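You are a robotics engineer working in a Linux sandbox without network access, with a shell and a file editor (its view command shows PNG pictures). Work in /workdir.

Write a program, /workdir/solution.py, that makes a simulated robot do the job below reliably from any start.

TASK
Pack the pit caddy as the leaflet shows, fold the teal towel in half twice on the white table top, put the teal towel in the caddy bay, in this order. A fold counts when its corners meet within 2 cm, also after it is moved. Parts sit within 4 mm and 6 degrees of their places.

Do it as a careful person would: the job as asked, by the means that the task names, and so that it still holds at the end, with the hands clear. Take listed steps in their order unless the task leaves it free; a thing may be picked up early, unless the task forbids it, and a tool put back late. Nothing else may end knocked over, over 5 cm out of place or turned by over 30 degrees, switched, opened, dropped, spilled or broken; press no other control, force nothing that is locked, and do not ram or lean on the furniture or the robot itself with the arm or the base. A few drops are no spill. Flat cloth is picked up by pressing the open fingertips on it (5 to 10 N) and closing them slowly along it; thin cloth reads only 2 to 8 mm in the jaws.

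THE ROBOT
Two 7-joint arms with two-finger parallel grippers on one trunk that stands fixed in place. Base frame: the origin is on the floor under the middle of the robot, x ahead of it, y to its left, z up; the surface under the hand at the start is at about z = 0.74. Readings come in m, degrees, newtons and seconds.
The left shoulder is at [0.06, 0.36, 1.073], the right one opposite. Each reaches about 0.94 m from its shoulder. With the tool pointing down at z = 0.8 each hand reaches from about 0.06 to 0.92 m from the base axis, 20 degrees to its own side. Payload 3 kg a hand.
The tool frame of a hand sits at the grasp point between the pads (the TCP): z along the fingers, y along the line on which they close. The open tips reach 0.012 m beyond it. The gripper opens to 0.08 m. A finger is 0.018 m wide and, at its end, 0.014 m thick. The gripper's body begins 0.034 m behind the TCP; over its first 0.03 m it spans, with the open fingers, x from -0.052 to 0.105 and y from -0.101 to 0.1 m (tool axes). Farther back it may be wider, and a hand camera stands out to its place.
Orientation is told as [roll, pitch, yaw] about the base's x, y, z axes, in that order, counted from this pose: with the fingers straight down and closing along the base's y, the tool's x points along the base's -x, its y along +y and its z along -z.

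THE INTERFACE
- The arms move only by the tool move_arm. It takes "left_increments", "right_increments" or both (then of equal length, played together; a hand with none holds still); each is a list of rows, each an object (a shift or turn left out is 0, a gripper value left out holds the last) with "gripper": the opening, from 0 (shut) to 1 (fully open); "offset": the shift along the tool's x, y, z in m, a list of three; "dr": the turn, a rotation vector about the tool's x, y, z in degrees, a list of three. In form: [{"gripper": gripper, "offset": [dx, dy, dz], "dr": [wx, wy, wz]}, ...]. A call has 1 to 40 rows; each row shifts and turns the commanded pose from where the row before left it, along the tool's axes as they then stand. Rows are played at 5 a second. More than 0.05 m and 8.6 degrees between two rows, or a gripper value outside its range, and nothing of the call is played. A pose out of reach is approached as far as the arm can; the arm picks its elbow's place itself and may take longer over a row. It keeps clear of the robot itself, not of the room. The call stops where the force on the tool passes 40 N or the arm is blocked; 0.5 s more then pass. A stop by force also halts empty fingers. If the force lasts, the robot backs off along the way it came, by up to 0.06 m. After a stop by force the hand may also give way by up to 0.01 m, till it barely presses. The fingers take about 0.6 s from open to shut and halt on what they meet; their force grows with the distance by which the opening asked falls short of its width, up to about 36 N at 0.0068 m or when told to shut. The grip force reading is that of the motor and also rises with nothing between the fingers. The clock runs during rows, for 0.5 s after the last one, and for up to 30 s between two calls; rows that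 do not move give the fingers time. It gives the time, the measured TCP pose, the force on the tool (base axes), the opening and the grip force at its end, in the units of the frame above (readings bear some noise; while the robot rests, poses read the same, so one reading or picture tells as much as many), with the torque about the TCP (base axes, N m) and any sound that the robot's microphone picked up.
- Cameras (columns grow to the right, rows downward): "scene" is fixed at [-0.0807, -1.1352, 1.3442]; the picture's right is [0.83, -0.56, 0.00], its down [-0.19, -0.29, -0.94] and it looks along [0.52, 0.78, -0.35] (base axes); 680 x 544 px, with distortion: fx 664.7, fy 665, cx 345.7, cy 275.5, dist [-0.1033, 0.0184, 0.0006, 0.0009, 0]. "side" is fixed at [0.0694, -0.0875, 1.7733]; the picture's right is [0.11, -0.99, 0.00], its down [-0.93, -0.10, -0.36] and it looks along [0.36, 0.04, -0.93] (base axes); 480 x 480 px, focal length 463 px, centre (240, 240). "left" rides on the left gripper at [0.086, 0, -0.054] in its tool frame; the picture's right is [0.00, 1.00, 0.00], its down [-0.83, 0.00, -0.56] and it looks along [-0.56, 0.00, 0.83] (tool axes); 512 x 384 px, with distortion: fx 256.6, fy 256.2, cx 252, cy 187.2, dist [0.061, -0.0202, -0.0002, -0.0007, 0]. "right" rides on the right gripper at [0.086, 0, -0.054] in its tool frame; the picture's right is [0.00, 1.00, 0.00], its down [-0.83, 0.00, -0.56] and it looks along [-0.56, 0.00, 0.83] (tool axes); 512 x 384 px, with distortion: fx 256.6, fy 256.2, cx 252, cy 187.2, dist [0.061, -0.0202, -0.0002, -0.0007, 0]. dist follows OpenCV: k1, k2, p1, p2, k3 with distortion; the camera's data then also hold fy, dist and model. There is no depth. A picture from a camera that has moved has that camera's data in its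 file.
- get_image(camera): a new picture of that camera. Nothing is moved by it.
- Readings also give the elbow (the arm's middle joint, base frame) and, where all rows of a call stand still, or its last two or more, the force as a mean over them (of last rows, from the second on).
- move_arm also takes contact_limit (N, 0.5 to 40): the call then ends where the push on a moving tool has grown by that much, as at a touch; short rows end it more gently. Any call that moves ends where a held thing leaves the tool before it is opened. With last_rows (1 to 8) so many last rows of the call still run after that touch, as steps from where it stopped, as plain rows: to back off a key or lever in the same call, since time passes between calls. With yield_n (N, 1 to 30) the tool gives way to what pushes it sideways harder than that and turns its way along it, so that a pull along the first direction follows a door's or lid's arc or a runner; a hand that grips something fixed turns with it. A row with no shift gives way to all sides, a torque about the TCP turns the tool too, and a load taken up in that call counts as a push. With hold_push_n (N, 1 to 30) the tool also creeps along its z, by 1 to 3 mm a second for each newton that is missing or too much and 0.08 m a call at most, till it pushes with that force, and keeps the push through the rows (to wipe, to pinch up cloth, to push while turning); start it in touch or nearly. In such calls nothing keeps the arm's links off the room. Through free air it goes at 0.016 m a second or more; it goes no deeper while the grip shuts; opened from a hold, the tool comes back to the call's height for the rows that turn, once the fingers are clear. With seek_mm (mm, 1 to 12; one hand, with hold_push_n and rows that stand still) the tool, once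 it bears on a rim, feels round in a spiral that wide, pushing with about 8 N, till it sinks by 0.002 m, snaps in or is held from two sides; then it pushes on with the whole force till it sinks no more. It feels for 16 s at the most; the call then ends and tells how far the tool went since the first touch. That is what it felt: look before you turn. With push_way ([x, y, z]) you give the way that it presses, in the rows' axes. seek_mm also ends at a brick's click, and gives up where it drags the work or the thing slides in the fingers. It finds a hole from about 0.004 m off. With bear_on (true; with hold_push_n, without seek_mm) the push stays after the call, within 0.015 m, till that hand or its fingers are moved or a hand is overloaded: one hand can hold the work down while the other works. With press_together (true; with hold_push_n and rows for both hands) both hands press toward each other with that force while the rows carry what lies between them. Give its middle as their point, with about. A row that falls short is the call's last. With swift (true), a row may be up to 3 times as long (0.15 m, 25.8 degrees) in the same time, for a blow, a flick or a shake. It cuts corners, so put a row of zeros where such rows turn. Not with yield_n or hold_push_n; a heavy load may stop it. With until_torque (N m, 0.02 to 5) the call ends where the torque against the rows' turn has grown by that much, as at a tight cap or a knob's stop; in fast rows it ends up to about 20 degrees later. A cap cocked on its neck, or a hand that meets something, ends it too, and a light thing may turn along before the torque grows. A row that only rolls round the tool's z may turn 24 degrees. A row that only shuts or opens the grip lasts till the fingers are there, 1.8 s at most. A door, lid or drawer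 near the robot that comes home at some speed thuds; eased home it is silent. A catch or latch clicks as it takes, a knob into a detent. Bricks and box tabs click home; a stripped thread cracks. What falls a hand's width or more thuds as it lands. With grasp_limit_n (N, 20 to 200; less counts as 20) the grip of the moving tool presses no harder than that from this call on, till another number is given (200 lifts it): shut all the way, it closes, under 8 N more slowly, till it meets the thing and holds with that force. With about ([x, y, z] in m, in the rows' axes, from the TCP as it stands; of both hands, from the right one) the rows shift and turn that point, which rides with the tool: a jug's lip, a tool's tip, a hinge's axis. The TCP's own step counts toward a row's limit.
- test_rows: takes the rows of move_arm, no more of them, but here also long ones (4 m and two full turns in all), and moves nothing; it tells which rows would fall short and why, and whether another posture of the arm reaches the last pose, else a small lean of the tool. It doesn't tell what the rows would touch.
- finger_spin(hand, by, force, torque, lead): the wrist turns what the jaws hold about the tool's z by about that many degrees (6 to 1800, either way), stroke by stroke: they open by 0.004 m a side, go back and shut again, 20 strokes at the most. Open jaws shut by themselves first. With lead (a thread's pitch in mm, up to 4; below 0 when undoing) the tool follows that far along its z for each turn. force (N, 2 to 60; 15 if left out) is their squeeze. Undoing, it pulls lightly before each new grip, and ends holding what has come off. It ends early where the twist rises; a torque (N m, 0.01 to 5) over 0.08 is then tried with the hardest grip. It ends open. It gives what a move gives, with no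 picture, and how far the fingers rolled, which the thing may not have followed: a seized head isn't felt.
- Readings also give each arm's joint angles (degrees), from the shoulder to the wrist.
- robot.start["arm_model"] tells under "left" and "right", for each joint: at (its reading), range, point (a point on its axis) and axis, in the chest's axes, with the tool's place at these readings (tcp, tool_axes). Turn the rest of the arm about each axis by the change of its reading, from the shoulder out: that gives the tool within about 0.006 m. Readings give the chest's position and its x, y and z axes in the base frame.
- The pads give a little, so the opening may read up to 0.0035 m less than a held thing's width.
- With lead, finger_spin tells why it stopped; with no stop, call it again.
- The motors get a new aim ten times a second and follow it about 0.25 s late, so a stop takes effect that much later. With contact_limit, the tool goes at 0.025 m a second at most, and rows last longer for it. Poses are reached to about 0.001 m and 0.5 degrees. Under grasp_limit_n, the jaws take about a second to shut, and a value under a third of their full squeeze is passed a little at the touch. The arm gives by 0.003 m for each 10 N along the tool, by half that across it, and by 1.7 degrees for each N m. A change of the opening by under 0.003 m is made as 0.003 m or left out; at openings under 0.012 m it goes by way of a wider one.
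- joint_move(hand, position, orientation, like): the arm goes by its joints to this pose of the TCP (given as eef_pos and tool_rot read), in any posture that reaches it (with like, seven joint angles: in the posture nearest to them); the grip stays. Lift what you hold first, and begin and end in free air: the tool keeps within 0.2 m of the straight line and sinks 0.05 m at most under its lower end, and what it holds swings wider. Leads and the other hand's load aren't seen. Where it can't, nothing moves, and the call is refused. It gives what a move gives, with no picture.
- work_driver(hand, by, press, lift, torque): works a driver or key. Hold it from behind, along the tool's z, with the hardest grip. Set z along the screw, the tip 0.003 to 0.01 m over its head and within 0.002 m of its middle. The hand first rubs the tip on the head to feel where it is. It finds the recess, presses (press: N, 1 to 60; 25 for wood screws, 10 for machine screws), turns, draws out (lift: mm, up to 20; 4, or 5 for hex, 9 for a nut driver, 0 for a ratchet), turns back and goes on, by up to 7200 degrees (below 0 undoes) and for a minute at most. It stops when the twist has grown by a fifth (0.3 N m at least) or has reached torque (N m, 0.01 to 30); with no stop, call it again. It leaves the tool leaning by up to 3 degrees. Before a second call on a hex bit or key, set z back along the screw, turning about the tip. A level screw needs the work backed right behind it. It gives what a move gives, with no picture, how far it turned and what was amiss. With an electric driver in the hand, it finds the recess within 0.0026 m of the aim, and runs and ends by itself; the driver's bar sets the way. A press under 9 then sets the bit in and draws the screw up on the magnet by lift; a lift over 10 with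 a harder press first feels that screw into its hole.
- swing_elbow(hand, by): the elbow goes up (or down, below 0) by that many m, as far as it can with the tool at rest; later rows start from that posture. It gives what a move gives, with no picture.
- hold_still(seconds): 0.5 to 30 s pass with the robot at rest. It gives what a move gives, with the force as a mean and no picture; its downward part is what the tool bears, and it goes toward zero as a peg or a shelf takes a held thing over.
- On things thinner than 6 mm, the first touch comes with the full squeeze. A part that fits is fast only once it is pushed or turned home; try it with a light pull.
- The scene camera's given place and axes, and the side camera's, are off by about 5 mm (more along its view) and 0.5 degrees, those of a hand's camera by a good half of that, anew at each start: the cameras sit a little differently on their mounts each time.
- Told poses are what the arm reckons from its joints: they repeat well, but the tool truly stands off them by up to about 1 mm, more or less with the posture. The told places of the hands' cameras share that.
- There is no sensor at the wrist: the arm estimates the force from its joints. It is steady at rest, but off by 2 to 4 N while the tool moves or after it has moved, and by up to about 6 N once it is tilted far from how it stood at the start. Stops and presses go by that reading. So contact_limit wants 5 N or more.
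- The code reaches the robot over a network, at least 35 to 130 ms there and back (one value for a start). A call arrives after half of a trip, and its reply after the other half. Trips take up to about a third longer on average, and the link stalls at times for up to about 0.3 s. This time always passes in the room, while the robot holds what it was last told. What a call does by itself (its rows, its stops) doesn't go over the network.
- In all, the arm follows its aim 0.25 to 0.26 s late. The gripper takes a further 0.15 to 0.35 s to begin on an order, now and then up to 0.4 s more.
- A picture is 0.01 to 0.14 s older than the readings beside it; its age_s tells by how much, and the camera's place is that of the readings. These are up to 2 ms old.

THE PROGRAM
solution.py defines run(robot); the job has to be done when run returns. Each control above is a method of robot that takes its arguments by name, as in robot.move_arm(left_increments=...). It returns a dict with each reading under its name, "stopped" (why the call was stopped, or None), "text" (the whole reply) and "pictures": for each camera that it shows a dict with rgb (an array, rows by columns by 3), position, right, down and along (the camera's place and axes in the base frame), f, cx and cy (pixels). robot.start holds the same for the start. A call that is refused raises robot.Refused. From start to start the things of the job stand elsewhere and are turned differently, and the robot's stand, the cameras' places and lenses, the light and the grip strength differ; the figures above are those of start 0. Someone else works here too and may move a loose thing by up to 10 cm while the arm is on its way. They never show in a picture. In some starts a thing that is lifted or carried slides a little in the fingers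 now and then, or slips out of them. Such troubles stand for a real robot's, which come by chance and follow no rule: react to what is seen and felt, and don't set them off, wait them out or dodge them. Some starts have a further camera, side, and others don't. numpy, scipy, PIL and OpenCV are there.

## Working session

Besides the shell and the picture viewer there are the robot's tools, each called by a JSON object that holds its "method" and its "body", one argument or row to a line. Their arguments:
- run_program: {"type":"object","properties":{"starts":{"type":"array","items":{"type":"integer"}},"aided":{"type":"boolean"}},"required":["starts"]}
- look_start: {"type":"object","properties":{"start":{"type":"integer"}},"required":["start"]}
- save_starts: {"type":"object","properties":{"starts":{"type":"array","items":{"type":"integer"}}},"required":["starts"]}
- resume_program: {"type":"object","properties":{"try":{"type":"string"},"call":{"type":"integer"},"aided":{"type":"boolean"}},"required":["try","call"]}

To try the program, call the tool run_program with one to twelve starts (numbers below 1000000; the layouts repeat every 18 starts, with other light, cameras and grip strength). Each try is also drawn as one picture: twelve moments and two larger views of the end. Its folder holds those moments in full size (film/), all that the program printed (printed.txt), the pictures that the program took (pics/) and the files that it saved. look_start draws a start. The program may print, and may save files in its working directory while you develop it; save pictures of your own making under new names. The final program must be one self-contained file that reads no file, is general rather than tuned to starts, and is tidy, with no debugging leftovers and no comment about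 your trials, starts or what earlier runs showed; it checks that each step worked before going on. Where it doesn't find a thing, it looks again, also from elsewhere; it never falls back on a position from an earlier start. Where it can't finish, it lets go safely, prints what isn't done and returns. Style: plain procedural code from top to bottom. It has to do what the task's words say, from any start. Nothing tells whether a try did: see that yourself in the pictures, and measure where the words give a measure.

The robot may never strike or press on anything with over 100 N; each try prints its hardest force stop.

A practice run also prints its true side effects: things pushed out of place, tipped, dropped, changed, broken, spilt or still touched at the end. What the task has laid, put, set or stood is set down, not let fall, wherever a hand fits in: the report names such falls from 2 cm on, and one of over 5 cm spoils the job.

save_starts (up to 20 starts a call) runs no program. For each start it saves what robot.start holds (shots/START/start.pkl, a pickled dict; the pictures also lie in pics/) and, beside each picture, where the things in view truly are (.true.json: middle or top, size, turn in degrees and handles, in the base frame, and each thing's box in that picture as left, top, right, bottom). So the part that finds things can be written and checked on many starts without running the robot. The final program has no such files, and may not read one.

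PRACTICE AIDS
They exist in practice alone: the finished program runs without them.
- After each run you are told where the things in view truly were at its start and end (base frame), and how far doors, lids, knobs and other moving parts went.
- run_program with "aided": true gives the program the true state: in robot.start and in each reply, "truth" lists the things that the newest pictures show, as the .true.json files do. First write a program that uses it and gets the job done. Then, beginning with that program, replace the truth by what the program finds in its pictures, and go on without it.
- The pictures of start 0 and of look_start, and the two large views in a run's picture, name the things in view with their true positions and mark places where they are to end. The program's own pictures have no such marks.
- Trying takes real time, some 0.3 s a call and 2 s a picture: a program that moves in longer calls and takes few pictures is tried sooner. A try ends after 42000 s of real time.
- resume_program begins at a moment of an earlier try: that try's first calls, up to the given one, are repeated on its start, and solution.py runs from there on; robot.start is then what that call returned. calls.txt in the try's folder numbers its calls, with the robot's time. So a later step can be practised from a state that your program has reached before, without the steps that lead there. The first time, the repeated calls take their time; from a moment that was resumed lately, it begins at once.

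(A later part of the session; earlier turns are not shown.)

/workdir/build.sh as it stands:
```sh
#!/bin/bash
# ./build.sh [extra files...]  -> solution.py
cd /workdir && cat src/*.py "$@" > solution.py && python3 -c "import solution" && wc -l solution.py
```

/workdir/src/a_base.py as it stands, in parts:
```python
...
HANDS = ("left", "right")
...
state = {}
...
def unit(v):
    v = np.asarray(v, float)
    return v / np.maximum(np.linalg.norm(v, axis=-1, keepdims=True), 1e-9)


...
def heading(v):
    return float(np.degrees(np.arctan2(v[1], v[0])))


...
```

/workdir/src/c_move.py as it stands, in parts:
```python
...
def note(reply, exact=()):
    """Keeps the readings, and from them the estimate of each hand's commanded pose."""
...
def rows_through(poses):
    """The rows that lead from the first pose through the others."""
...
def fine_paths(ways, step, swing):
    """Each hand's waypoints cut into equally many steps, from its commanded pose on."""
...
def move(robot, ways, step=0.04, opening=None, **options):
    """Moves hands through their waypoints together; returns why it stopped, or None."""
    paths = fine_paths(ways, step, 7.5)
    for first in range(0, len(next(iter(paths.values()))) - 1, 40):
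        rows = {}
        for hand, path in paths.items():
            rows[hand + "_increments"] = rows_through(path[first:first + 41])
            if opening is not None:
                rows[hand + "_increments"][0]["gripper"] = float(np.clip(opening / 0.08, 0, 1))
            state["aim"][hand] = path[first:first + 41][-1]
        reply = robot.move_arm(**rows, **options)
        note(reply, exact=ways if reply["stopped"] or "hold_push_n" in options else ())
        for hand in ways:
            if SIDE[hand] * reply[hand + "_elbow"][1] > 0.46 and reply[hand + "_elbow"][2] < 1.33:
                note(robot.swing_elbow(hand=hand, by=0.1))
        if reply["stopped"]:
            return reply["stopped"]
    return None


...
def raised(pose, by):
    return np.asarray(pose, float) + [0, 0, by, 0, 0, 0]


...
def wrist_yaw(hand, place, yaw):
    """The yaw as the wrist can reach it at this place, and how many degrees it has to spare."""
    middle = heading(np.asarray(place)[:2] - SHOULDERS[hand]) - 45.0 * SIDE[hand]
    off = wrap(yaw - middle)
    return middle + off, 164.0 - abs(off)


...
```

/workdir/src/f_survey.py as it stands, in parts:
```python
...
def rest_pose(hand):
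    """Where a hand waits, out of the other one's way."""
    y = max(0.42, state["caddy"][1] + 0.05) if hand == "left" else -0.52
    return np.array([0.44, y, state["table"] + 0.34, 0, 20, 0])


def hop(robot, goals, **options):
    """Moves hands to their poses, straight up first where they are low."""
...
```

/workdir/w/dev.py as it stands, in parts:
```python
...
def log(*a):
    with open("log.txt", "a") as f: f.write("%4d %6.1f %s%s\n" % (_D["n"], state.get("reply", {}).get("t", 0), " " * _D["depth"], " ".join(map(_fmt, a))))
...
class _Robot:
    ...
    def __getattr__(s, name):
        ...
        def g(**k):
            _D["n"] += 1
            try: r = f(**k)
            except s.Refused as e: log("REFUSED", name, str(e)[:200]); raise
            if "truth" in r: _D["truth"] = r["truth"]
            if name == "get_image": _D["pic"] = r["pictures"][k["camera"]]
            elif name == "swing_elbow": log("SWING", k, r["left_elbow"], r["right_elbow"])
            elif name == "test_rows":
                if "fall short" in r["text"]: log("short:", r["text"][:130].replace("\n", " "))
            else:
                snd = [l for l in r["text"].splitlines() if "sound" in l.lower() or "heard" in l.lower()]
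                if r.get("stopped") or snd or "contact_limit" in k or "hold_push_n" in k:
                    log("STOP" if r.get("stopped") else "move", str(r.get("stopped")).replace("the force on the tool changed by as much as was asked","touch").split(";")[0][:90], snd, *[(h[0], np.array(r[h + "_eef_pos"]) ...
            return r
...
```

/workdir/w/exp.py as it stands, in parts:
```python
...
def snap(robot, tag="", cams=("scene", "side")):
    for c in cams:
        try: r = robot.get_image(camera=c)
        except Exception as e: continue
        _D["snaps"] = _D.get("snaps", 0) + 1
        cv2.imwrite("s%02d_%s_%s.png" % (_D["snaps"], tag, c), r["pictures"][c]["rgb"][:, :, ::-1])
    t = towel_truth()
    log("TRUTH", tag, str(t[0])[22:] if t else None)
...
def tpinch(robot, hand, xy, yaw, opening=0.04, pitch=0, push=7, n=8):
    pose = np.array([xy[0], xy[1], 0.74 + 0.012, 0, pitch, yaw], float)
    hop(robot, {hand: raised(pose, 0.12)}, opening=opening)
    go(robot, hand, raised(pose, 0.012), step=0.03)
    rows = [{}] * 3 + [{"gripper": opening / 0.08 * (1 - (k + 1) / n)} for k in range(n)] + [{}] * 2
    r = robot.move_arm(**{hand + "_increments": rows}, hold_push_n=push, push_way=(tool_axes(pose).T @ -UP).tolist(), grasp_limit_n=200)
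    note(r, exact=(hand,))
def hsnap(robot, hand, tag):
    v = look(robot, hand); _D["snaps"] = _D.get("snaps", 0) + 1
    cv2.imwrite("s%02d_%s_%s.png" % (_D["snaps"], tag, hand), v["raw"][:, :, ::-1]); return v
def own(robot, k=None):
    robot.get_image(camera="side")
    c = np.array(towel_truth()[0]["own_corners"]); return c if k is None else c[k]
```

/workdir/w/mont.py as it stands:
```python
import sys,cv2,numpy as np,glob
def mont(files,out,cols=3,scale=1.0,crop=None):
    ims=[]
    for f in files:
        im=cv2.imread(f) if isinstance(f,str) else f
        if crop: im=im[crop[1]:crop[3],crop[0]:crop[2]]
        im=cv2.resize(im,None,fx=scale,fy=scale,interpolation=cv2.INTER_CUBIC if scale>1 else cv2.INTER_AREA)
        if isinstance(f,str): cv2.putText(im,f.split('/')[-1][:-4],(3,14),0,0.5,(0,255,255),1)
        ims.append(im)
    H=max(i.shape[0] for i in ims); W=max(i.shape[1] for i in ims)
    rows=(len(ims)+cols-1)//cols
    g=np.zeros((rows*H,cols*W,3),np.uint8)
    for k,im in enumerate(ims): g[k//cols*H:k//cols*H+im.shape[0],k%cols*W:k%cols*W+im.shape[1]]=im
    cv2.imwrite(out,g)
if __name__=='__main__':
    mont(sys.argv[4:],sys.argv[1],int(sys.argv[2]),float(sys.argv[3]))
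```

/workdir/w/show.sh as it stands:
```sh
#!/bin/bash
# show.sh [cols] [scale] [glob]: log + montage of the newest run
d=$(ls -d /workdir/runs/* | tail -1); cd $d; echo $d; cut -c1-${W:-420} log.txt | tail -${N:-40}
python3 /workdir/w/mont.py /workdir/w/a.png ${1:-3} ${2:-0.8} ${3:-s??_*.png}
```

View /workdir/w/a.png

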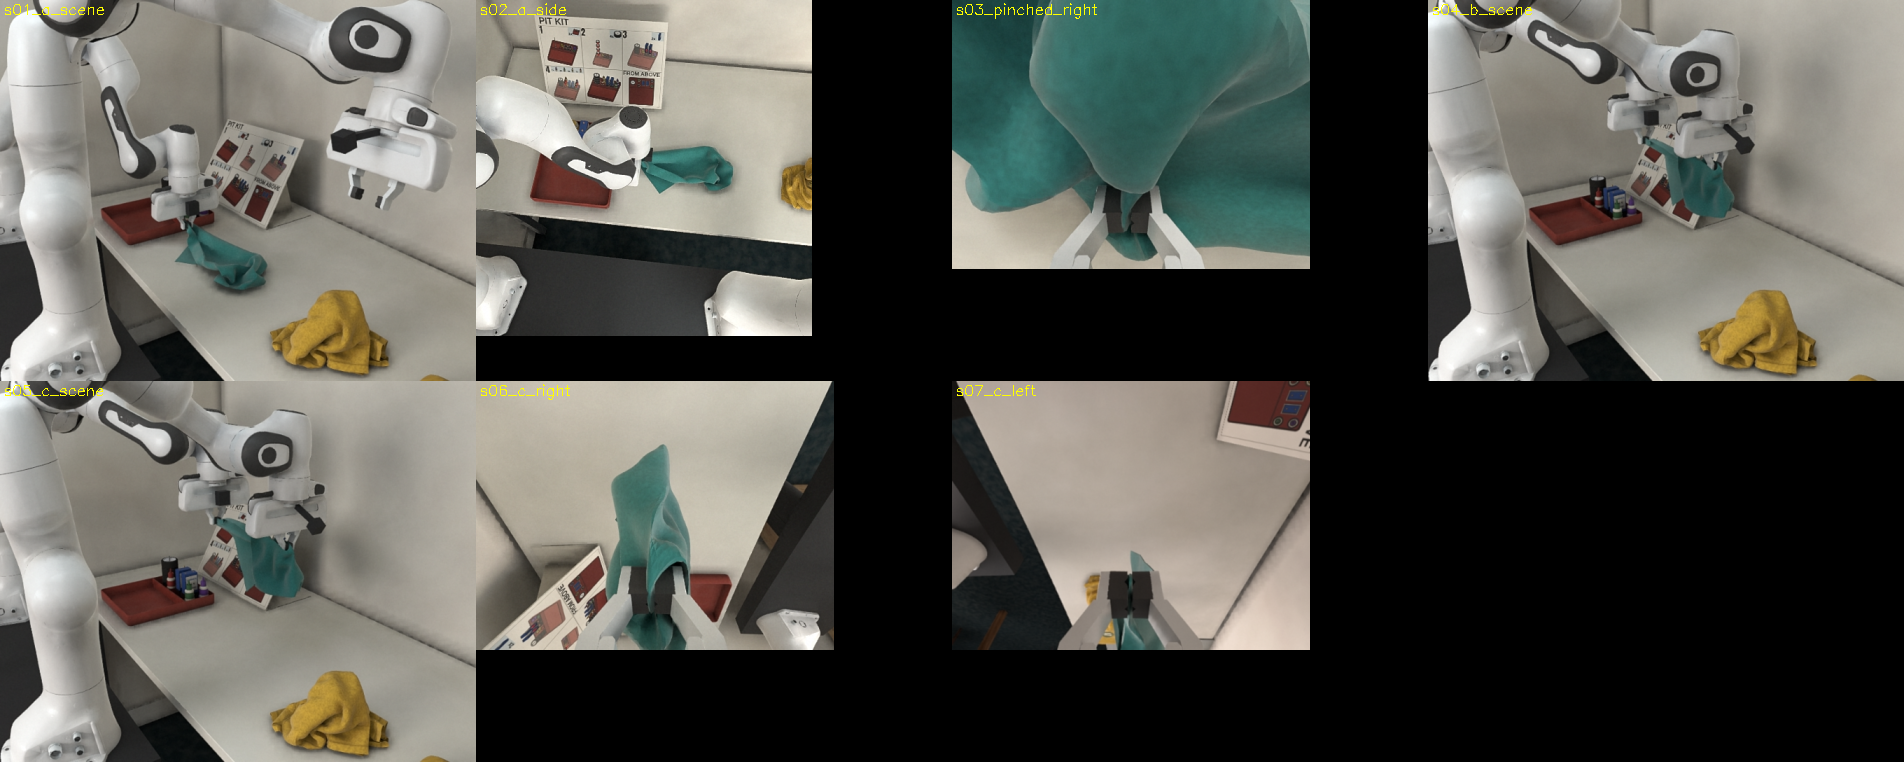

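```bash
cd /workdir
cat >> w/exp.py <<'E'
def pair(x, z, y0, half, pitch=0):
    return {"left": np.r_[x, y0 + half, z, 0, pitch, -90], "right": np.r_[x, y0 - half, z, 0, pitch, 90]}
def both(robot, poses, **k):
    return move(robot, {h: [p[h] for p in poses] for h in HANDS}, **k)
def top(robot, tag="t", x=0.45, y=-0.24):
    hop(robot, {"left": np.r_[0.44, 0.3, 1.08, 0, 20, 0], "right": np.r_[x + .1, y, 1.12, 0, 34, 0]}, opening=0.08)
    hsnap(robot, "right", tag); snap(robot, tag, ("side",))
E
cat > w/e1.py <<'E'
CKPT = 0
def experiment(robot):
    h = 0.138; y0 = -0.22
    both(robot, [pair(0.66, 0.96, y0, h)], step=0.03); note(robot.hold_still(seconds=1.0))
    both(robot, [pair(0.64, 0.90, y0, h), pair(0.52, 0.84, y0, h), pair(0.40, 0.775, y0, h), pair(0.36, 0.762, y0, h)], step=0.025)
    both(robot, [pair(0.36, 0.762, y0, h)], opening=0.05); note(robot.hold_still(seconds=0.5))
    top(robot)
E
./build.sh w/dev.py w/exp.py w/e1.py
```

```text
1375 solution.py
```

{"method": "resume_program", "body": {
  "try": "016_start0",
  "call": 314,
  "aided": true
}}

```text
start 0: the program ran to its end; ended at 461 s after 8 calls; force stops 0; side effects: none; picture: runs/017_start0/film.png
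truly, at the start (base frame, m): white dish wheel middle [0.401, -0.104, 0.752], turned -163.0 degrees; white dish wheel middle [0.381, -0.009, 0.752], turned -73.0 degrees; white dish wheel middle [0.522, -0.069, 0.752], turned 60.0 degrees; white dish wheel middle [0.614, -0.023, 0.752], turned -75.0 degrees; red oil bottle middle [0.305, -0.12, 0.784], turned 99.0 degrees; yellow oil bottle middle [0.663, 0.083, 0.784], turned 179.0 degrees; green oil bottle middle [0.4, -0.232, 0.784], turned -148.0 degrees; purple oil bottle middle [0.53, -0.155, 0.784], turned -168.0 degrees; short race pack middle [0.52, -0.224, 0.788], turned -136.0 degrees; short race pack middle [0.629, -0.112, 0.788], turned -123.0 degrees; teal towel middle [0.697, -0.257, 0.759], its own corners [[0.663, -0.213, 0.744], [0.61, -0.301, 0.741], [0.785, -0.3, 0.741], [0.756, -0.135, 0.741]], 24% lying open; white table top top [0.6, -0.25, 0.74], turned -90.0 degrees; caddy bay top [0.408, 0.18, 0.744], turned -90.0 degrees; leaflet middle [0.795, 0.13, 0.873], turned -88.0 degrees; pit caddy middle [0.46, 0.18, 0.799], turned -90.0 degrees; yellow club t-shirt middle [0.475, -0.608, 0.776], its own corners (two of the hem, then the upper outer ends) [[0.396, -0.607, 0.742], [0.468, -0.597, 0.742], [0.522, -0.7, 0.741], [0.42, -0.525, 0.741]], the middle of its top edge [0.556, -0.62, 0.745], 19% lying open
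truly, at the end (base frame, m): white dish wheel middle [0.554, 0.269, 0.831], turned 177.0 degrees; white dish wheel middle [0.554, 0.268, 0.756], turned -114.0 degrees; white dish wheel middle [0.553, 0.269, 0.806], turned -73.0 degrees; white dish wheel middle [0.554, 0.268, 0.781], turned 116.0 degrees; red oil bottle middle [0.528, 0.209, 0.788], turned 39.0 degrees; yellow oil bottle middle [0.58, 0.209, 0.788], turned 119.0 degrees; green oil bottle middle [0.528, 0.079, 0.788], turned -116.0 degrees; purple oil bottle middle [0.58, 0.079, 0.788], turned 163.0 degrees; short race pack middle [0.554, 0.122, 0.792], turned 90.0 degrees; short race pack middle [0.554, 0.165, 0.792], turned -90.0 degrees; teal towel middle [0.398, -0.284, 0.749], its own corners [[0.516, -0.239, 0.742], [0.346, -0.108, 0.741], [0.494, -0.421, 0.75], [0.501, -0.341, 0.752]], 41% lying open; white table top top [0.6, -0.25, 0.74], turned -90.0 degrees; caddy bay top [0.408, 0.18, 0.744], turned -90.0 degrees; pit caddy middle [0.46, 0.18, 0.799], turned -90.0 degrees
```

```bash
cd /workdir; w/show.sh 4 1
```

```text
/workdir/runs/017_start0
   8  460.7 TRUTH t  'centre': [0.398, -0.284, 0.749], 'corners': [[0.341, -0.09, 0.754], [0.38, -0.404, 0.757], [0.494, -0.421, 0.75], [0.426, -0.135, 0.741]], 'top_z': 0.791, 'own_corners': [[0.516, -0.239, 0.742], [0.346, -0.108, 0.741], [0.494, -0.421, 0.75], [0.501, -0.341, 0.752]], 'lies_open': 0.41}
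```

View /workdir/w/a.png

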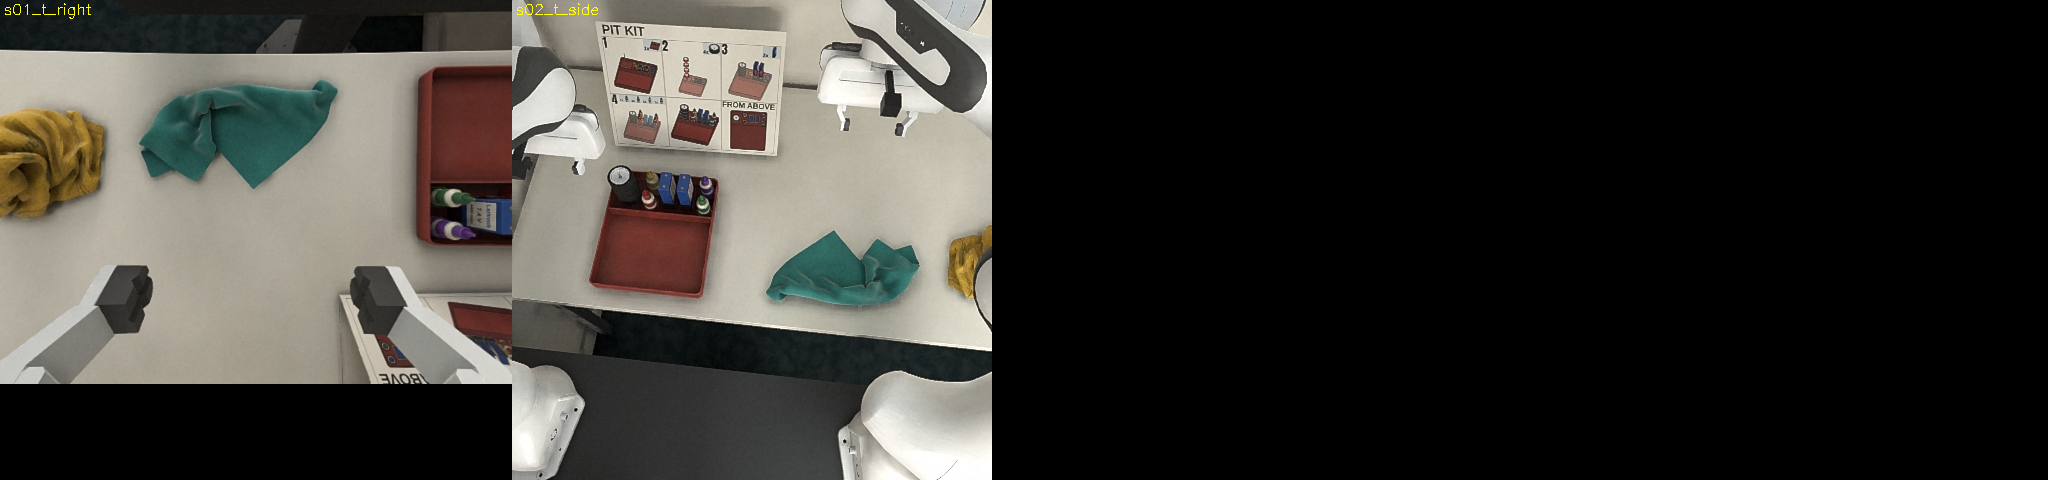

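```bash
cd /workdir && cat >> w/exp.py <<'E'
def stretch(robot, x, z, y0, h0, hmax=0.24):
    both(robot, [pair(x, z, y0, h0)], step=0.03)
    both(robot, [pair(x, z, y0, hmax)], step=0.005, contact_limit=5)
    return (state["pose"]["left"][1] - state["pose"]["right"][1]) / 2
def edge_pinch(robot, hand, c, other, inside, along=0.018, inward=0.02, w=0.05, **k):
    e = unit((other - c)[:2]); n = np.array([-e[1], e[0]]); n *= np.sign(n @ (inside - c)[:2])
    xy = c[:2] + along * e + inward * n
    tpinch(robot, hand, xy, wrist_yaw(hand, xy, heading(e))[0], w, n=10, **k)
E
cat > w/e1.py <<'E'
CKPT = 0
def experiment(robot):
    c = own(robot); mid = np.array([.40, -.28, .74])
    hop(robot, {"right": rest_pose("right")})
    edge_pinch(robot, "left", c[1] + [0, .012, 0], c[0], mid, inward=0.01); hsnap(robot, "left", "p")
    edge_pinch(robot, "right", c[0], c[1], mid); hsnap(robot, "right", "p")
    move(robot, {h: [raised(state["aim"][h], 0.1)] for h in HANDS}, step=0.025)
    y0 = -0.22
    h = stretch(robot, 0.6, 1.17, y0, 0.085); log(h); snap(robot, "s", ("scene",))
    h -= 0.004
    both(robot, [pair(0.72, 1.13, y0, h)], step=0.03); note(robot.hold_still(seconds=1.0))
    both(robot, [pair(0.68, 1.08, y0, h), pair(0.58, 1.02, y0, h), pair(0.34, 0.79, y0, h), pair(0.31, 0.762, y0, h)], step=0.025)
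    hsnap(robot, "right", "l"); snap(robot, "l", ("scene",))
    both(robot, [pair(0.31, 0.762, y0, h)], opening=0.05); note(robot.hold_still(seconds=0.5))
    top(robot)
E
./build.sh w/dev.py w/exp.py w/e1.py
```

```text
1391 solution.py
```

{"method": "resume_program", "body": {
  "try": "017_start0",
  "call": 322,
  "aided": true
}}

```text
start 0: the program ran to its end; ended at 507 s after 24 calls; force stops 0; side effects: none; picture: runs/018_start0/film.png
truly, at the start (base frame, m): white dish wheel middle [0.401, -0.104, 0.752], turned -163.0 degrees; white dish wheel middle [0.381, -0.009, 0.752], turned -73.0 degrees; white dish wheel middle [0.522, -0.069, 0.752], turned 60.0 degrees; white dish wheel middle [0.614, -0.023, 0.752], turned -75.0 degrees; red oil bottle middle [0.305, -0.12, 0.784], turned 99.0 degrees; yellow oil bottle middle [0.663, 0.083, 0.784], turned 179.0 degrees; green oil bottle middle [0.4, -0.232, 0.784], turned -148.0 degrees; purple oil bottle middle [0.53, -0.155, 0.784], turned -168.0 degrees; short race pack middle [0.52, -0.224, 0.788], turned -136.0 degrees; short race pack middle [0.629, -0.112, 0.788], turned -123.0 degrees; teal towel middle [0.697, -0.257, 0.759], its own corners [[0.663, -0.213, 0.744], [0.61, -0.301, 0.741], [0.785, -0.3, 0.741], [0.756, -0.135, 0.741]], 24% lying open; white table top top [0.6, -0.25, 0.74], turned -90.0 degrees; caddy bay top [0.408, 0.18, 0.744], turned -90.0 degrees; leaflet middle [0.795, 0.13, 0.873], turned -88.0 degrees; pit caddy middle [0.46, 0.18, 0.799], turned -90.0 degrees; yellow club t-shirt middle [0.475, -0.608, 0.776], its own corners (two of the hem, then the upper outer ends) [[0.396, -0.607, 0.742], [0.468, -0.597, 0.742], [0.522, -0.7,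 0.741], [0.42, -0.525, 0.741]], the middle of its top edge [0.556, -0.62, 0.745], 19% lying open
truly, at the end (base frame, m): white dish wheel middle [0.554, 0.269, 0.831], turned 177.0 degrees; white dish wheel middle [0.554, 0.268, 0.756], turned -114.0 degrees; white dish wheel middle [0.553, 0.269, 0.806], turned -73.0 degrees; white dish wheel middle [0.554, 0.268, 0.781], turned 116.0 degrees; red oil bottle middle [0.528, 0.209, 0.788], turned 39.0 degrees; yellow oil bottle middle [0.58, 0.209, 0.788], turned 119.0 degrees; green oil bottle middle [0.528, 0.079, 0.788], turned -116.0 degrees; purple oil bottle middle [0.58, 0.079, 0.788], turned 163.0 degrees; short race pack middle [0.554, 0.122, 0.792], turned 90.0 degrees; short race pack middle [0.554, 0.165, 0.792], turned -90.0 degrees; teal towel middle [0.651, -0.208, 0.754], its own corners [[0.705, -0.287, 0.754], [0.687, -0.076, 0.748], [0.639, -0.154, 0.741], [0.681, -0.312, 0.742]], 23% lying open; white table top top [0.6, -0.25, 0.74], turned -90.0 degrees; caddy bay top [0.408, 0.18, 0.744], turned -90.0 degrees; yellow club t-shirt middle [0.475, -0.608, 0.776], its own corners (two of the hem, then the upper outer ends) [[0.396, -0.607, 0.742], [0.468, -0.597, 0.742], [0.522, -0.7, 0.741], [0.42, -0.525, 0.741]], the middle of its top edge [0.556, -0.62, 0.745], 19% lying open; pit caddy middle [0.46, 0.18, 0.799], turned -90.0 degrees
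```

```bash
cd /workdir; w/show.sh 4 0.7
```

```text
/workdir/runs/018_start0
   5  468.8 move None [] [l, [ 0.3547 -0.116   0.755 ], [ 3.  -1.2  6.3], 0.0109]
   9  480.3 move None [] [r, [ 0.4882 -0.2446  0.7539], [-1.5 -0.6  5. ], 0.0026]
  13  488.8 STOP stopped in row 11 (left hand): touch [] [l, [ 0.382  -0.1024  0.888 ], [ 2.2 -4.5 -0.8], 0.0035] [r, [ 0.5071 -0.2698  0.907 ], [-3.4  3.4  0.8], 0.0026]
  13  491.6 0.0837
  14  491.6 TRUTH s  'centre': [0.427, -0.238, 0.798], 'corners': [[0.365, -0.084, 0.871], [0.436, -0.382, 0.748], [0.511, -0.307, 0.747], [0.365, -0.084, 0.871]], 'top_z': 0.909, 'own_corners': [[0.517, -0.269, 0.879], [0.377, -0.095, 0.87], [0.485, -0.371, 0.749], [0.511, -0.307, 0.747]], 'lies_open': 0.26}
  19  497.9 TRUTH l  'centre': [0.659, -0.206, 0.923], 'corners': [[0.585, -0.163, 0.742], [0.686, -0.323, 0.747], [0.708, -0.307, 0.781], [0.653, -0.109, 1.064]], 'top_z': 1.092, 'own_corners': [[0.698, -0.305, 1.065], [0.656, -0.126, 1.063], [0.652, -0.151, 0.741], [0.686, -0.323, 0.747]], 'lies_open': 0.14}
  24  506.9 TRUTH t  'centre': [0.651, -0.208, 0.754], 'corners': [[0.658, -0.064, 0.741], [0.605, -0.304, 0.741], [0.688, -0.34, 0.756], [0.678, -0.066, 0.756]], 'top_z': 0.788, 'own_corners': [[0.705, -0.287, 0.754], [0.687, -0.076, 0.748], [0.639, -0.154, 0.741], [0.681, -0.312, 0.742]], 'lies_open': 0.23}
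```

View /workdir/w/a.png

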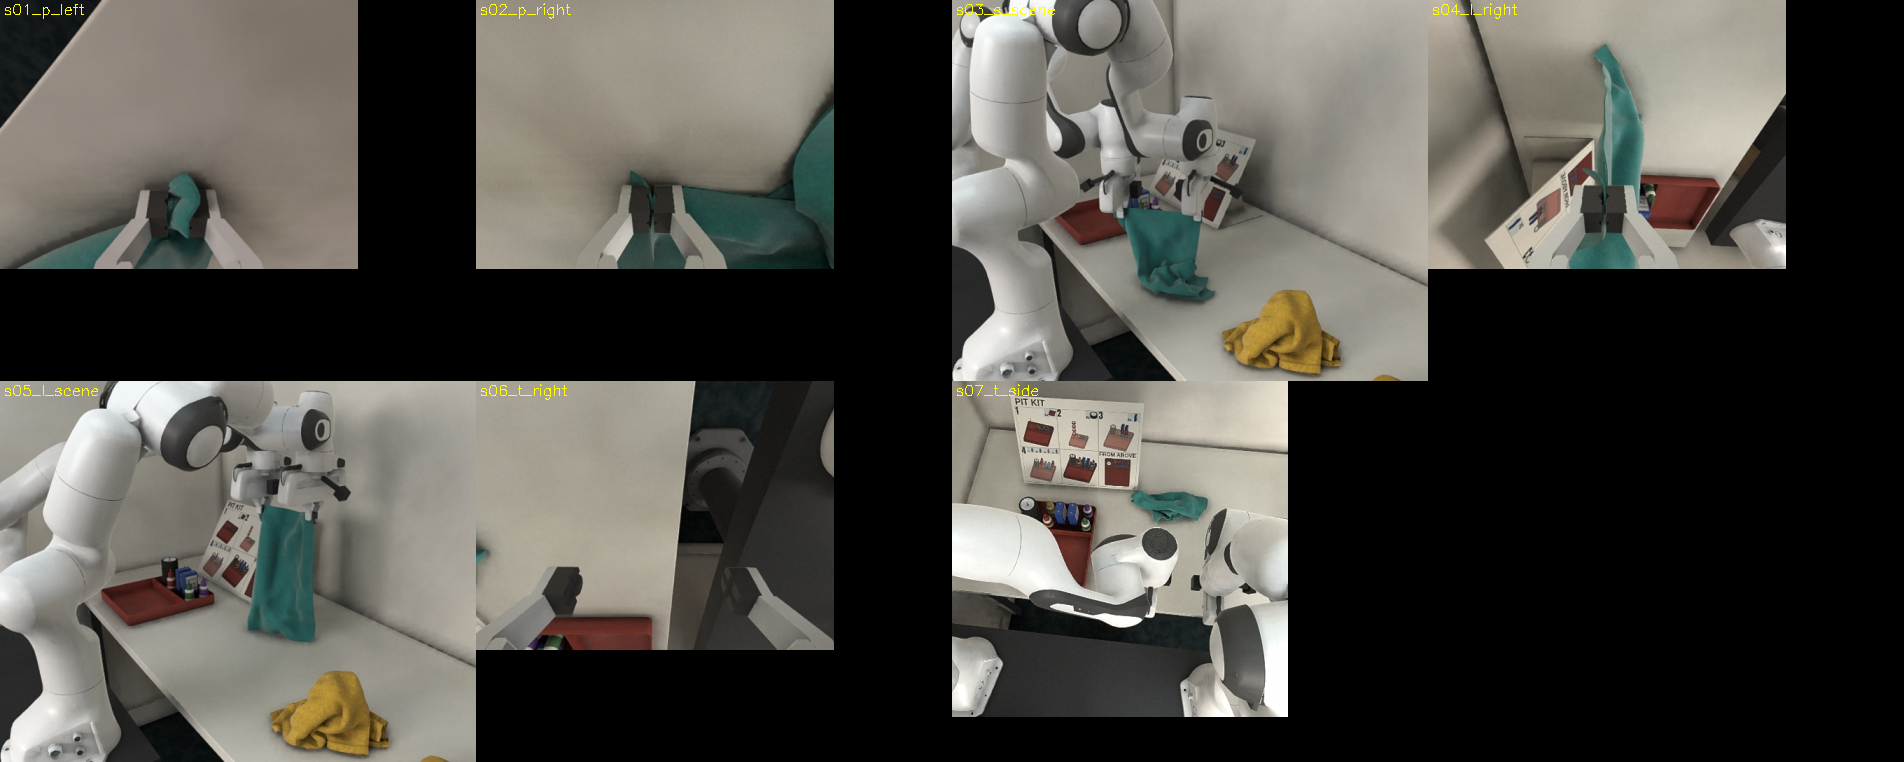

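```bash
cd /workdir && cat runs/018_start0/calls.txt | tail -16 | cut -c1-200 | tr '\n' ';'; python3 - <<'E'
s=open('/workdir/w/dev.py').read()
s=s.replace('''                if r.get("stopped") or snd''','''                extra = [l for l in r["text"].splitlines() if l.split(":")[0] not in r and not l.startswith(("chest", "left_", "right_", "t:"))]
                if extra and not r.get("stopped"): log("TEXT", " | ".join(extra)[:400])
                if r.get("stopped") or snd''')
open('/workdir/w/dev.py','w').write(s)
E
cat > w/e1.py <<'E'
CKPT = 0
def experiment(robot):
    def test(p):
        paths = fine_paths({h: [p[h]] for h in HANDS}, 1.0, 45.0)
        r = robot.r.test_rows(**{hand + "_increments": rows_through(path) for hand, path in paths.items()})
        return r["text"]
    both(robot, [pair(0.5, 1.0, -0.22, 0.2)])
    log(test(pair(0.5, 1.0, -0.22, 0.05)))
    for pitch in (0, -15):
        for x in (0.35, 0.5, 0.65):
            both(robot, [pair(x, 0.9, -0.22, 0.16, pitch)])
            log([(h, "fall short" not in test(pair(x, 0.9, -0.22, h, pitch))) for h in (.12, .11, .10, .09, .08, .07, .06, .05, .04)])
            both(robot, [pair(x, 0.9, -0.22, 0.04, pitch)], step=0.01)
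            log(x, pitch, state["pose"]["left"], state["pose"]["right"])
    snap(robot, "s")
E
./build.sh w/dev.py w/exp.py w/e1.py
```

```text
331 485.5 s move_arm;332 485.6 s get_image;333 487.1 s move_arm;334 488.8 s move_arm;335 491.6 s move_arm;336 491.7 s get_image;337 495.1 s move_arm;338 496.7 s hold_still;339 497.9 s move_arm;340 498.0 s get_image;341 498.1 s get_image;342 502.7 s move_arm;343 503.8 s hold_still;344 506.9 s move_arm;345 507.0 s get_image;346 507.2 s get_image;1393 solution.py
```

{"method": "resume_program", "body": {
  "try": "009_start0",
  "call": 257,
  "aided": true
}}

```text
start 0: the program ran to its end; ended at 387 s after 70 calls; force stops 0; side effects: none; picture: runs/019_start0/film.png
truly, at the start (base frame, m): white dish wheel middle [0.401, -0.104, 0.752], turned -163.0 degrees; white dish wheel middle [0.381, -0.009, 0.752], turned -73.0 degrees; white dish wheel middle [0.522, -0.069, 0.752], turned 60.0 degrees; white dish wheel middle [0.614, -0.023, 0.752], turned -75.0 degrees; red oil bottle middle [0.305, -0.12, 0.784], turned 99.0 degrees; yellow oil bottle middle [0.663, 0.083, 0.784], turned 179.0 degrees; green oil bottle middle [0.4, -0.232, 0.784], turned -148.0 degrees; purple oil bottle middle [0.53, -0.155, 0.784], turned -168.0 degrees; short race pack middle [0.52, -0.224, 0.788], turned -136.0 degrees; short race pack middle [0.629, -0.112, 0.788], turned -123.0 degrees; teal towel middle [0.697, -0.257, 0.759], its own corners [[0.663, -0.213, 0.744], [0.61, -0.301, 0.741], [0.785, -0.3, 0.741], [0.756, -0.135, 0.741]], 24% lying open; white table top top [0.6, -0.25, 0.74], turned -90.0 degrees; caddy bay top [0.408, 0.18, 0.744], turned -90.0 degrees; leaflet middle [0.795, 0.13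, 0.873], turned -88.0 degrees; pit caddy middle [0.46, 0.18, 0.799], turned -90.0 degrees; yellow club t-shirt middle [0.475, -0.608, 0.776], its own corners (two of the hem, then the upper outer ends) [[0.396, -0.607, 0.742], [0.468, -0.597, 0.742], [0.522, -0.7, 0.741], [0.42, -0.525, 0.741]], the middle of its top edge [0.556, -0.62, 0.745], 19% lying open
truly, at the end (base frame, m): white dish wheel middle [0.554, 0.269, 0.831], turned 177.0 degrees; white dish wheel middle [0.554, 0.268, 0.756], turned -114.0 degrees; white dish wheel middle [0.553, 0.269, 0.806], turned -73.0 degrees; white dish wheel middle [0.554, 0.268, 0.781], turned 116.0 degrees; red oil bottle middle [0.528, 0.209, 0.788], turned 39.0 degrees; yellow oil bottle middle [0.58, 0.209, 0.788], turned 119.0 degrees; green oil bottle middle [0.528, 0.079, 0.788], turned -116.0 degrees; purple oil bottle middle [0.58, 0.079, 0.788], turned 163.0 degrees; short race pack middle [0.554, 0.122, 0.792], turned 90.0 degrees; short race pack middle [0.554, 0.165, 0.792], turned -90.0 degrees; teal towel middle [0.697, -0.257, 0.759], its own corners [[0.663, -0.213, 0.744], [0.61, -0.301, 0.741], [0.785, -0.3, 0.741], [0.756, -0.135, 0.741]], 24% lying open; white table top top [0.6, -0.25, 0.74], turned -90.0 degrees; caddy bay top [0.408, 0.18, 0.744], turned -90.0 degrees; leaflet middle [0.795, 0.13, 0.873], turned -88.0 degrees; yellow club t-shirt middle [0.475, -0.608, 0.776], its own corners (two of the hem, then the upper outer ends) [[0.396, -0.607, 0.742], [0.468, -0.597, 0.742], [0.522, -0.7, 0.741], [0.42, -0.525, 0.741]], the middle of its top edge [0.556, -0.62, 0.745], 19% lying open; pit caddy middle [0.46, 0.18, 0.799], turned -90.0 degrees
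```

```bash
cd /workdir; W=700 w/show.sh 4 0.7
```

```text
/workdir/runs/019_start0
   1  343.1 every row is in reach
   2  345.6 [[0.12, True], [0.11, True], [0.1, True], [0.09, True], [0.08, True], [0.07, True], [0.06, True], [0.05, True], [0.04, False]]
   3  349.7 0.35 0 [  0.3499  -0.1633   0.8982  -0.1     -1.     -90.2   ] [ 0.35   -0.2652  0.8979  0.1    -1.1    89.6   ]
   4  352.3 [[0.12, True], [0.11, True], [0.1, True], [0.09, True], [0.08, True], [0.07, True], [0.06, True], [0.05, True], [0.04, True]]
   5  352.3 STOP stopped in row 12 (left hand): the arm was blocked (arm near the other arm) [] [l, [ 0.4991 -0.1642  0.9004], [ 0.7 -0.7 -1. ], 0.0794] [r, [ 0.4996 -0.2767  0.9007], [ 1.2 -1.8 -0.2], 0.08]
   5  357.4 0.5 0 [  0.4991  -0.1642   0.9004   0.1      0.3    -90.3   ] [ 0.4996 -0.2767  0.9007 -0.1     0.5    90.4   ]
   6  359.2 [[0.12, True], [0.11, True], [0.1, True], [0.09, True], [0.08, True], [0.07, True], [0.06, False], [0.05, False], [0.04, False]]
   7  364.6 0.65 0 [  0.6504  -0.1369   0.8998  -0.1      0.3    -89.9   ] [ 0.6497 -0.2968  0.8996 -0.1    -0.1    90.    ]
   8  367.8 [[0.12, True], [0.11, True], [0.1, True], [0.09, True], [0.08, True], [0.07, True], [0.06, True], [0.05, True], [0.04, True]]
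   9  372.6 0.35 -15 [  0.3501  -0.1795   0.9004   0.     -15.     -90.    ] [  0.3496  -0.2606   0.9011   0.     -14.8     89.9   ]
  10  375.0 [[0.12, True], [0.11, True], [0.1, True], [0.09, True], [0.08, True], [0.07, True], [0.06, True], [0.05, True], [0.04, True]]
  11  379.9 0.5 -15 [  0.4994  -0.1782   0.8998   0.     -15.     -90.    ] [  0.4998  -0.26     0.8996   0.1    -14.9     89.9   ]
  12  382.3 [[0.12, True], [0.11, True], [0.1, True], [0.09, True], [0.08, True], [0.07, True], [0.06, True], [0.05, True], [0.04, True]]
  13  386.5 0.65 -15 [  0.6503  -0.18     0.9012   0.     -15.     -90.    ] [  0.6494  -0.2608   0.8989   0.1    -14.9     89.9   ]
  15  386.5 TRUTH s  'centre': [0.697, -0.257, 0.759], 'corners': [[0.599, -0.251, 0.768], [0.67, -0.337, 0.766], [0.801, -0.264, 0.751], [0.756, -0.135, 0.741]], 'top_z': 0.805, 'own_corners': [[0.663, -0.213, 0.744], [0.61, -0.301, 0.741], [0.785, -0.3, 0.741], [0.756, -0.135, 0.741]], 'lies_open': 0.24}
```

```bash
cd /workdir && cat > w/e1.py <<'E'
CKPT = 0
def experiment(robot):
    log(state["pose"], state["width"])
    both(robot, [pair(0.6, 1.17, -0.22, 0.085)], step=0.03)
    r = state["reply"]; log(list(r.keys())[-12:], list(r.keys())[12:24]); log(r["text"].replace("\n", " | "))
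    both(robot, [pair(0.6, 1.17, -0.22, 0.085)], step=0.03)
    log(state["pose"], state["width"]); snap(robot, "s", ("scene",))
E
./build.sh w/dev.py w/exp.py w/e1.py
```

```text
1385 solution.py
```

{"method": "resume_program", "body": {
  "try": "018_start0",
  "call": 333,
  "aided": true
}}

```text
start 0: the program ran to its end; ended at 493 s after 3 calls; force stops 0; side effects: pit towel is still touched; picture: runs/020_start0/film.png
truly, at the start (base frame, m): white dish wheel middle [0.401, -0.104, 0.752], turned -163.0 degrees; white dish wheel middle [0.381, -0.009, 0.752], turned -73.0 degrees; white dish wheel middle [0.522, -0.069, 0.752], turned 60.0 degrees; white dish wheel middle [0.614, -0.023, 0.752], turned -75.0 degrees; red oil bottle middle [0.305, -0.12, 0.784], turned 99.0 degrees; yellow oil bottle middle [0.663, 0.083, 0.784], turned 179.0 degrees; green oil bottle middle [0.4, -0.232, 0.784], turned -148.0 degrees; purple oil bottle middle [0.53, -0.155, 0.784], turned -168.0 degrees; short race pack middle [0.52, -0.224, 0.788], turned -136.0 degrees; short race pack middle [0.629, -0.112, 0.788], turned -123.0 degrees; teal towel middle [0.697, -0.257, 0.759], its own corners [[0.663, -0.213, 0.744], [0.61, -0.301, 0.741], [0.785, -0.3, 0.741], [0.756, -0.135, 0.741]], 24% lying open; white table top top [0.6, -0.25, 0.74], turned -90.0 degrees; caddy bay top [0.408, 0.18, 0.744], turned -90.0 degrees; leaflet middle [0.795, 0.13, 0.873], turned -88.0 degrees; pit caddy middle [0.46, 0.18, 0.799], turned -90.0 degrees; yellow club t-shirt middle [0.475, -0.608, 0.776], its own corners (two of the hem, then the upper outer ends) [[0.396, -0.607, 0.742], [0.468, -0.597, 0.742], [0.522, -0.7, 0.741], [0.42, -0.525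, 0.741]], the middle of its top edge [0.556, -0.62, 0.745], 19% lying open
truly, at the end (base frame, m): white dish wheel middle [0.554, 0.269, 0.831], turned 177.0 degrees; white dish wheel middle [0.554, 0.268, 0.756], turned -114.0 degrees; white dish wheel middle [0.553, 0.269, 0.806], turned -73.0 degrees; white dish wheel middle [0.554, 0.268, 0.781], turned 116.0 degrees; red oil bottle middle [0.528, 0.209, 0.788], turned 39.0 degrees; yellow oil bottle middle [0.58, 0.209, 0.788], turned 119.0 degrees; green oil bottle middle [0.528, 0.079, 0.788], turned -116.0 degrees; purple oil bottle middle [0.58, 0.079, 0.788], turned 163.0 degrees; short race pack middle [0.554, 0.122, 0.792], turned 90.0 degrees; short race pack middle [0.554, 0.165, 0.792], turned -90.0 degrees; teal towel middle [0.598, -0.2, 1.003], its own corners [[0.602, -0.318, 1.141], [0.599, -0.126, 1.154], [0.633, -0.124, 0.814], [0.588, -0.318, 0.817]], 11% lying open; white table top top [0.6, -0.25, 0.74], turned -90.0 degrees; caddy bay top [0.408, 0.18, 0.744], turned -90.0 degrees
```

```bash
cd /workdir; W=1500 w/show.sh 4 0.7
```

```text
/workdir/runs/020_start0
   0  487.1 {left:[  0.3532  -0.1151   0.8504  -0.2      0.4    -40.    ],right:[  0.4883  -0.2441   0.8528   0.1      0.     142.3   ]} {left:0.009,right:0.0026}
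   1  488.8 [right_force, right_torque, right_gripper_width, right_gripper_force, right_joint angles, right_elbow, left joints allow a turn about the tool's z of, right joints allow a turn about the tool's z of, chest position, chest axes, truth, pictures] [right_eef_pos, right_tool_rot, right_force, right_torque, right_gripper_width, right_gripper_force, right_joint angles, right_elbow, left joints allow a turn about the tool's z of, right joints allow a turn about the tool's z of, chest position, chest axes]
   1  488.8 t: 488.8 | left_eef_pos: [0.355, -0.1158, 0.8525] | left_tool_rot: [-0.2, 0.3, -40.0] | left_force: [0.2, -1.6, -0.4] | left_torque: [0.23, 0.02, 0.14] | left_gripper_width: 0.009 | left_gripper_force: 34.3 | left_joint angles: [30.5, 24.5, 27.0, 124.5, -18.7, 35.1, 30.9] | left_elbow: [0.211, 0.2271, 1.3301] | left hand out of reach, approached as far as the arm can: row 1 (row 1: the arm would meet the other arm; short by 0.027 m and 3.0 degrees) | right_eef_pos: [0.4967, -0.2491, 0.8757] | right_tool_rot: [0.1, -0.1, 138.6] | right_force: [-0.9, -0.5, -0.2] | right_torque: [0.07, 0.01, -0.09] | right_gripper_width: 0.0026 | right_gripper_force: 36.2 | right_joint angles: [-62.3, 18.6, 72.5, 145.2, -33.2, 33.6, -100.7] | right_elbow: [0.1871, -0.433, 1.365] | left joints allow a turn about the tool's z of: [270.0, -140.0] | right joints allow a turn about the tool's z of: [180.0, -130.0] | chest position: [0.0001, 0.0001, 1.0728] | chest axes: [[1.0, 0.0, 0.0], [0.0, 1.0, 0.0], [0.0, 0.0, 1.0]]
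   2  492.5 {left:[  0.5987  -0.1366   1.1717   0.3      0.     -90.    ],right:[ 0.6005 -0.3047  1.1698  0.     -0.1    90.    ]} {left:0.0035,right:0.0026}
   3  492.5 TRUTH s  'centre': [0.598, -0.2, 1.004], 'corners': [[0.586, -0.106, 0.818], [0.581, -0.316, 0.816], [0.602, -0.318, 1.141], [0.645, -0.115, 0.978]], 'top_z': 1.185, 'own_corners': [[0.602, -0.318, 1.141], [0.599, -0.126, 1.154], [0.635, -0.117, 0.815], [0.581, -0.316, 0.816]], 'lies_open': 0.11}
```

```bash
cd /workdir && python3 - <<'E'
s=open('src/c_move.py').read()
s=s.replace('''        if reply["stopped"]:
            return reply["stopped"]
    return None''','''        if reply["stopped"] or "out of reach" in reply["text"]:
            return reply["stopped"] or "out of reach"
    return None''')
open('src/c_move.py','w').write(s)
s=open('w/dev.py').read()
s=s.replace('''extra = [l for l in r["text"].splitlines() if l.split(":")[0] not in r and not l.startswith(("chest", "left_", "right_", "t:"))]''','''extra = [l for l in r["text"].splitlines() if "out of reach" in l or (l.split(":")[0] not in r and not l.startswith(("chest", "left_", "right_", "t:")))]''')
open('w/dev.py','w').write(s)
E
cat > w/e1.py <<'E'
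CKPT = 0
def experiment(robot):
    y0 = -0.22
    h = stretch(robot, 0.6, 1.17, y0, 0.085); log(h); snap(robot, "s", ("scene",))
    h -= 0.004
    both(robot, [pair(0.70, 1.125, y0, h, -10)], step=0.03); note(robot.hold_still(seconds=1.0))
    both(robot, [pair(0.66, 1.10, y0, h, -10), pair(0.56, 1.045, y0, h, -10), pair(0.32, 0.79, y0, h), pair(0.29, 0.762, y0, h)], step=0.025)
    hsnap(robot, "right", "l"); snap(robot, "l", ("scene",))
    both(robot, [pair(0.29, 0.762, y0, h)], opening=0.05); note(robot.hold_still(seconds=0.5))
    top(robot)
E
./build.sh w/dev.py w/exp.py w/e1.py
```

```text
1388 solution.py
```

{"method": "resume_program", "body": {
  "try": "020_start0",
  "call": 336,
  "aided": true
}}

```text
start 0: the program ran to its end; ended at 509 s after 13 calls; force stops 0; side effects: none; picture: runs/021_start0/film.png
truly, at the start (base frame, m): white dish wheel middle [0.401, -0.104, 0.752], turned -163.0 degrees; white dish wheel middle [0.381, -0.009, 0.752], turned -73.0 degrees; white dish wheel middle [0.522, -0.069, 0.752], turned 60.0 degrees; white dish wheel middle [0.614, -0.023, 0.752], turned -75.0 degrees; red oil bottle middle [0.305, -0.12, 0.784], turned 99.0 degrees; yellow oil bottle middle [0.663, 0.083, 0.784], turned 179.0 degrees; green oil bottle middle [0.4, -0.232, 0.784], turned -148.0 degrees; purple oil bottle middle [0.53, -0.155, 0.784], turned -168.0 degrees; short race pack middle [0.52, -0.224, 0.788], turned -136.0 degrees; short race pack middle [0.629, -0.112, 0.788], turned -123.0 degrees; teal towel middle [0.697, -0.257, 0.759], its own corners [[0.663, -0.213, 0.744], [0.61, -0.301, 0.741], [0.785, -0.3, 0.741], [0.756, -0.135, 0.741]], 24% lying open; white table top top [0.6, -0.25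, 0.74], turned -90.0 degrees; caddy bay top [0.408, 0.18, 0.744], turned -90.0 degrees; leaflet middle [0.795, 0.13, 0.873], turned -88.0 degrees; pit caddy middle [0.46, 0.18, 0.799], turned -90.0 degrees; yellow club t-shirt middle [0.475, -0.608, 0.776], its own corners (two of the hem, then the upper outer ends) [[0.396, -0.607, 0.742], [0.468, -0.597, 0.742], [0.522, -0.7, 0.741], [0.42, -0.525, 0.741]], the middle of its top edge [0.556, -0.62, 0.745], 19% lying open
truly, at the end (base frame, m): white dish wheel middle [0.554, 0.269, 0.831], turned 177.0 degrees; yellow oil bottle middle [0.58, 0.209, 0.788], turned 119.0 degrees; green oil bottle middle [0.528, 0.079, 0.788], turned -116.0 degrees; purple oil bottle middle [0.58, 0.079, 0.788], turned 163.0 degrees; short race pack middle [0.554, 0.122, 0.792], turned 90.0 degrees; short race pack middle [0.554, 0.165, 0.792], turned -90.0 degrees; teal towel middle [0.45, -0.195, 0.743], its own corners [[0.337, -0.324, 0.743], [0.296, -0.088, 0.76], [0.634, -0.055, 0.751], [0.641, -0.324, 0.741]], 85% lying open; white table top top [0.6, -0.25, 0.74], turned -90.0 degrees; yellow club t-shirt middle [0.475, -0.608, 0.776], its own corners (two of the hem, then the upper outer ends) [[0.396, -0.607, 0.742], [0.468, -0.597, 0.742], [0.522, -0.7, 0.741], [0.42, -0.525, 0.741]], the middle of its top edge [0.556, -0.62, 0.745], 19% lying open; pit caddy middle [0.46, 0.18, 0.799], turned -90.0 degrees
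```

```bash
cd /workdir; w/show.sh 3 0.8
```

```text
/workdir/runs/021_start0
   2  493.4 STOP stopped in row 6 (left hand): touch [] [l, [ 0.5994 -0.1155  1.1702], [ 1.3 -4.1 -2.8], 0.0035] [r, [ 0.6003 -0.3243  1.1697], [-0.7  1.1  0.9], 0.0026]
   2  495.2 0.1044
   3  495.2 TRUTH s  'centre': [0.596, -0.199, 1.005], 'corners': [[0.586, -0.323, 0.817], [0.601, -0.334, 1.156], [0.641, -0.09, 0.974], [0.597, -0.08, 1.098]], 'top_z': 1.183, 'own_corners': [[0.604, -0.329, 1.142], [0.6, -0.105, 1.152], [0.637, -0.113, 0.813], [0.586, -0.323, 0.817]], 'lies_open': 0.08}
   4  495.2 TEXT left hand out of reach, approached as far as the arm can: row 3 (row 3: the arm is stretched; short by 0.01 m and 1.0 degrees)
   6  498.5 STOP stopped in row 22 (left hand): the arm was blocked (arm near the other arm) [] [l, [ 0.3298 -0.118   0.8012], [ 0.2 -1.8 -1.7], 0.0035] [r, [ 0.3312 -0.3222  0.802 ], [-0.8 -1.   0.4], 0.0026]
   8  504.3 TRUTH l  'centre': [0.456, -0.196, 0.752], 'corners': [[0.33, -0.091, 0.788], [0.331, -0.332, 0.789], [0.641, -0.324, 0.741], [0.635, -0.055, 0.751]], 'top_z': 0.815, 'own_corners': [[0.339, -0.328, 0.775], [0.33, -0.107, 0.784], [0.635, -0.055, 0.751], [0.641, -0.324, 0.741]], 'lies_open': 0.75}
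   9  504.3 TEXT left hand out of reach, approached as far as the arm can: row 1 (row 1: the arm would meet the other arm; short by 0.02 m and 0.0 degrees) | right hand out of reach, approached as far as the arm can: row 1 (row 1: the arm would meet the other arm; short by 0.024 m and 0.0 degrees)
  11  507.0 TEXT right hand out of reach, approached as far as the arm can: row 1 (row 1: joint 4 at its end (1 is at the shoulder); short by 0.03 m and 0.0 degrees)
  13  508.6 TRUTH t  'centre': [0.45, -0.195, 0.743], 'corners': [[0.283, -0.079, 0.756], [0.299, -0.332, 0.745], [0.641, -0.324, 0.741], [0.634, -0.055, 0.751]], 'top_z': 0.761, 'own_corners': [[0.337, -0.324, 0.743], [0.296, -0.088, 0.76], [0.634, -0.055, 0.751], [0.641, -0.324, 0.741]], 'lies_open': 0.85}
```

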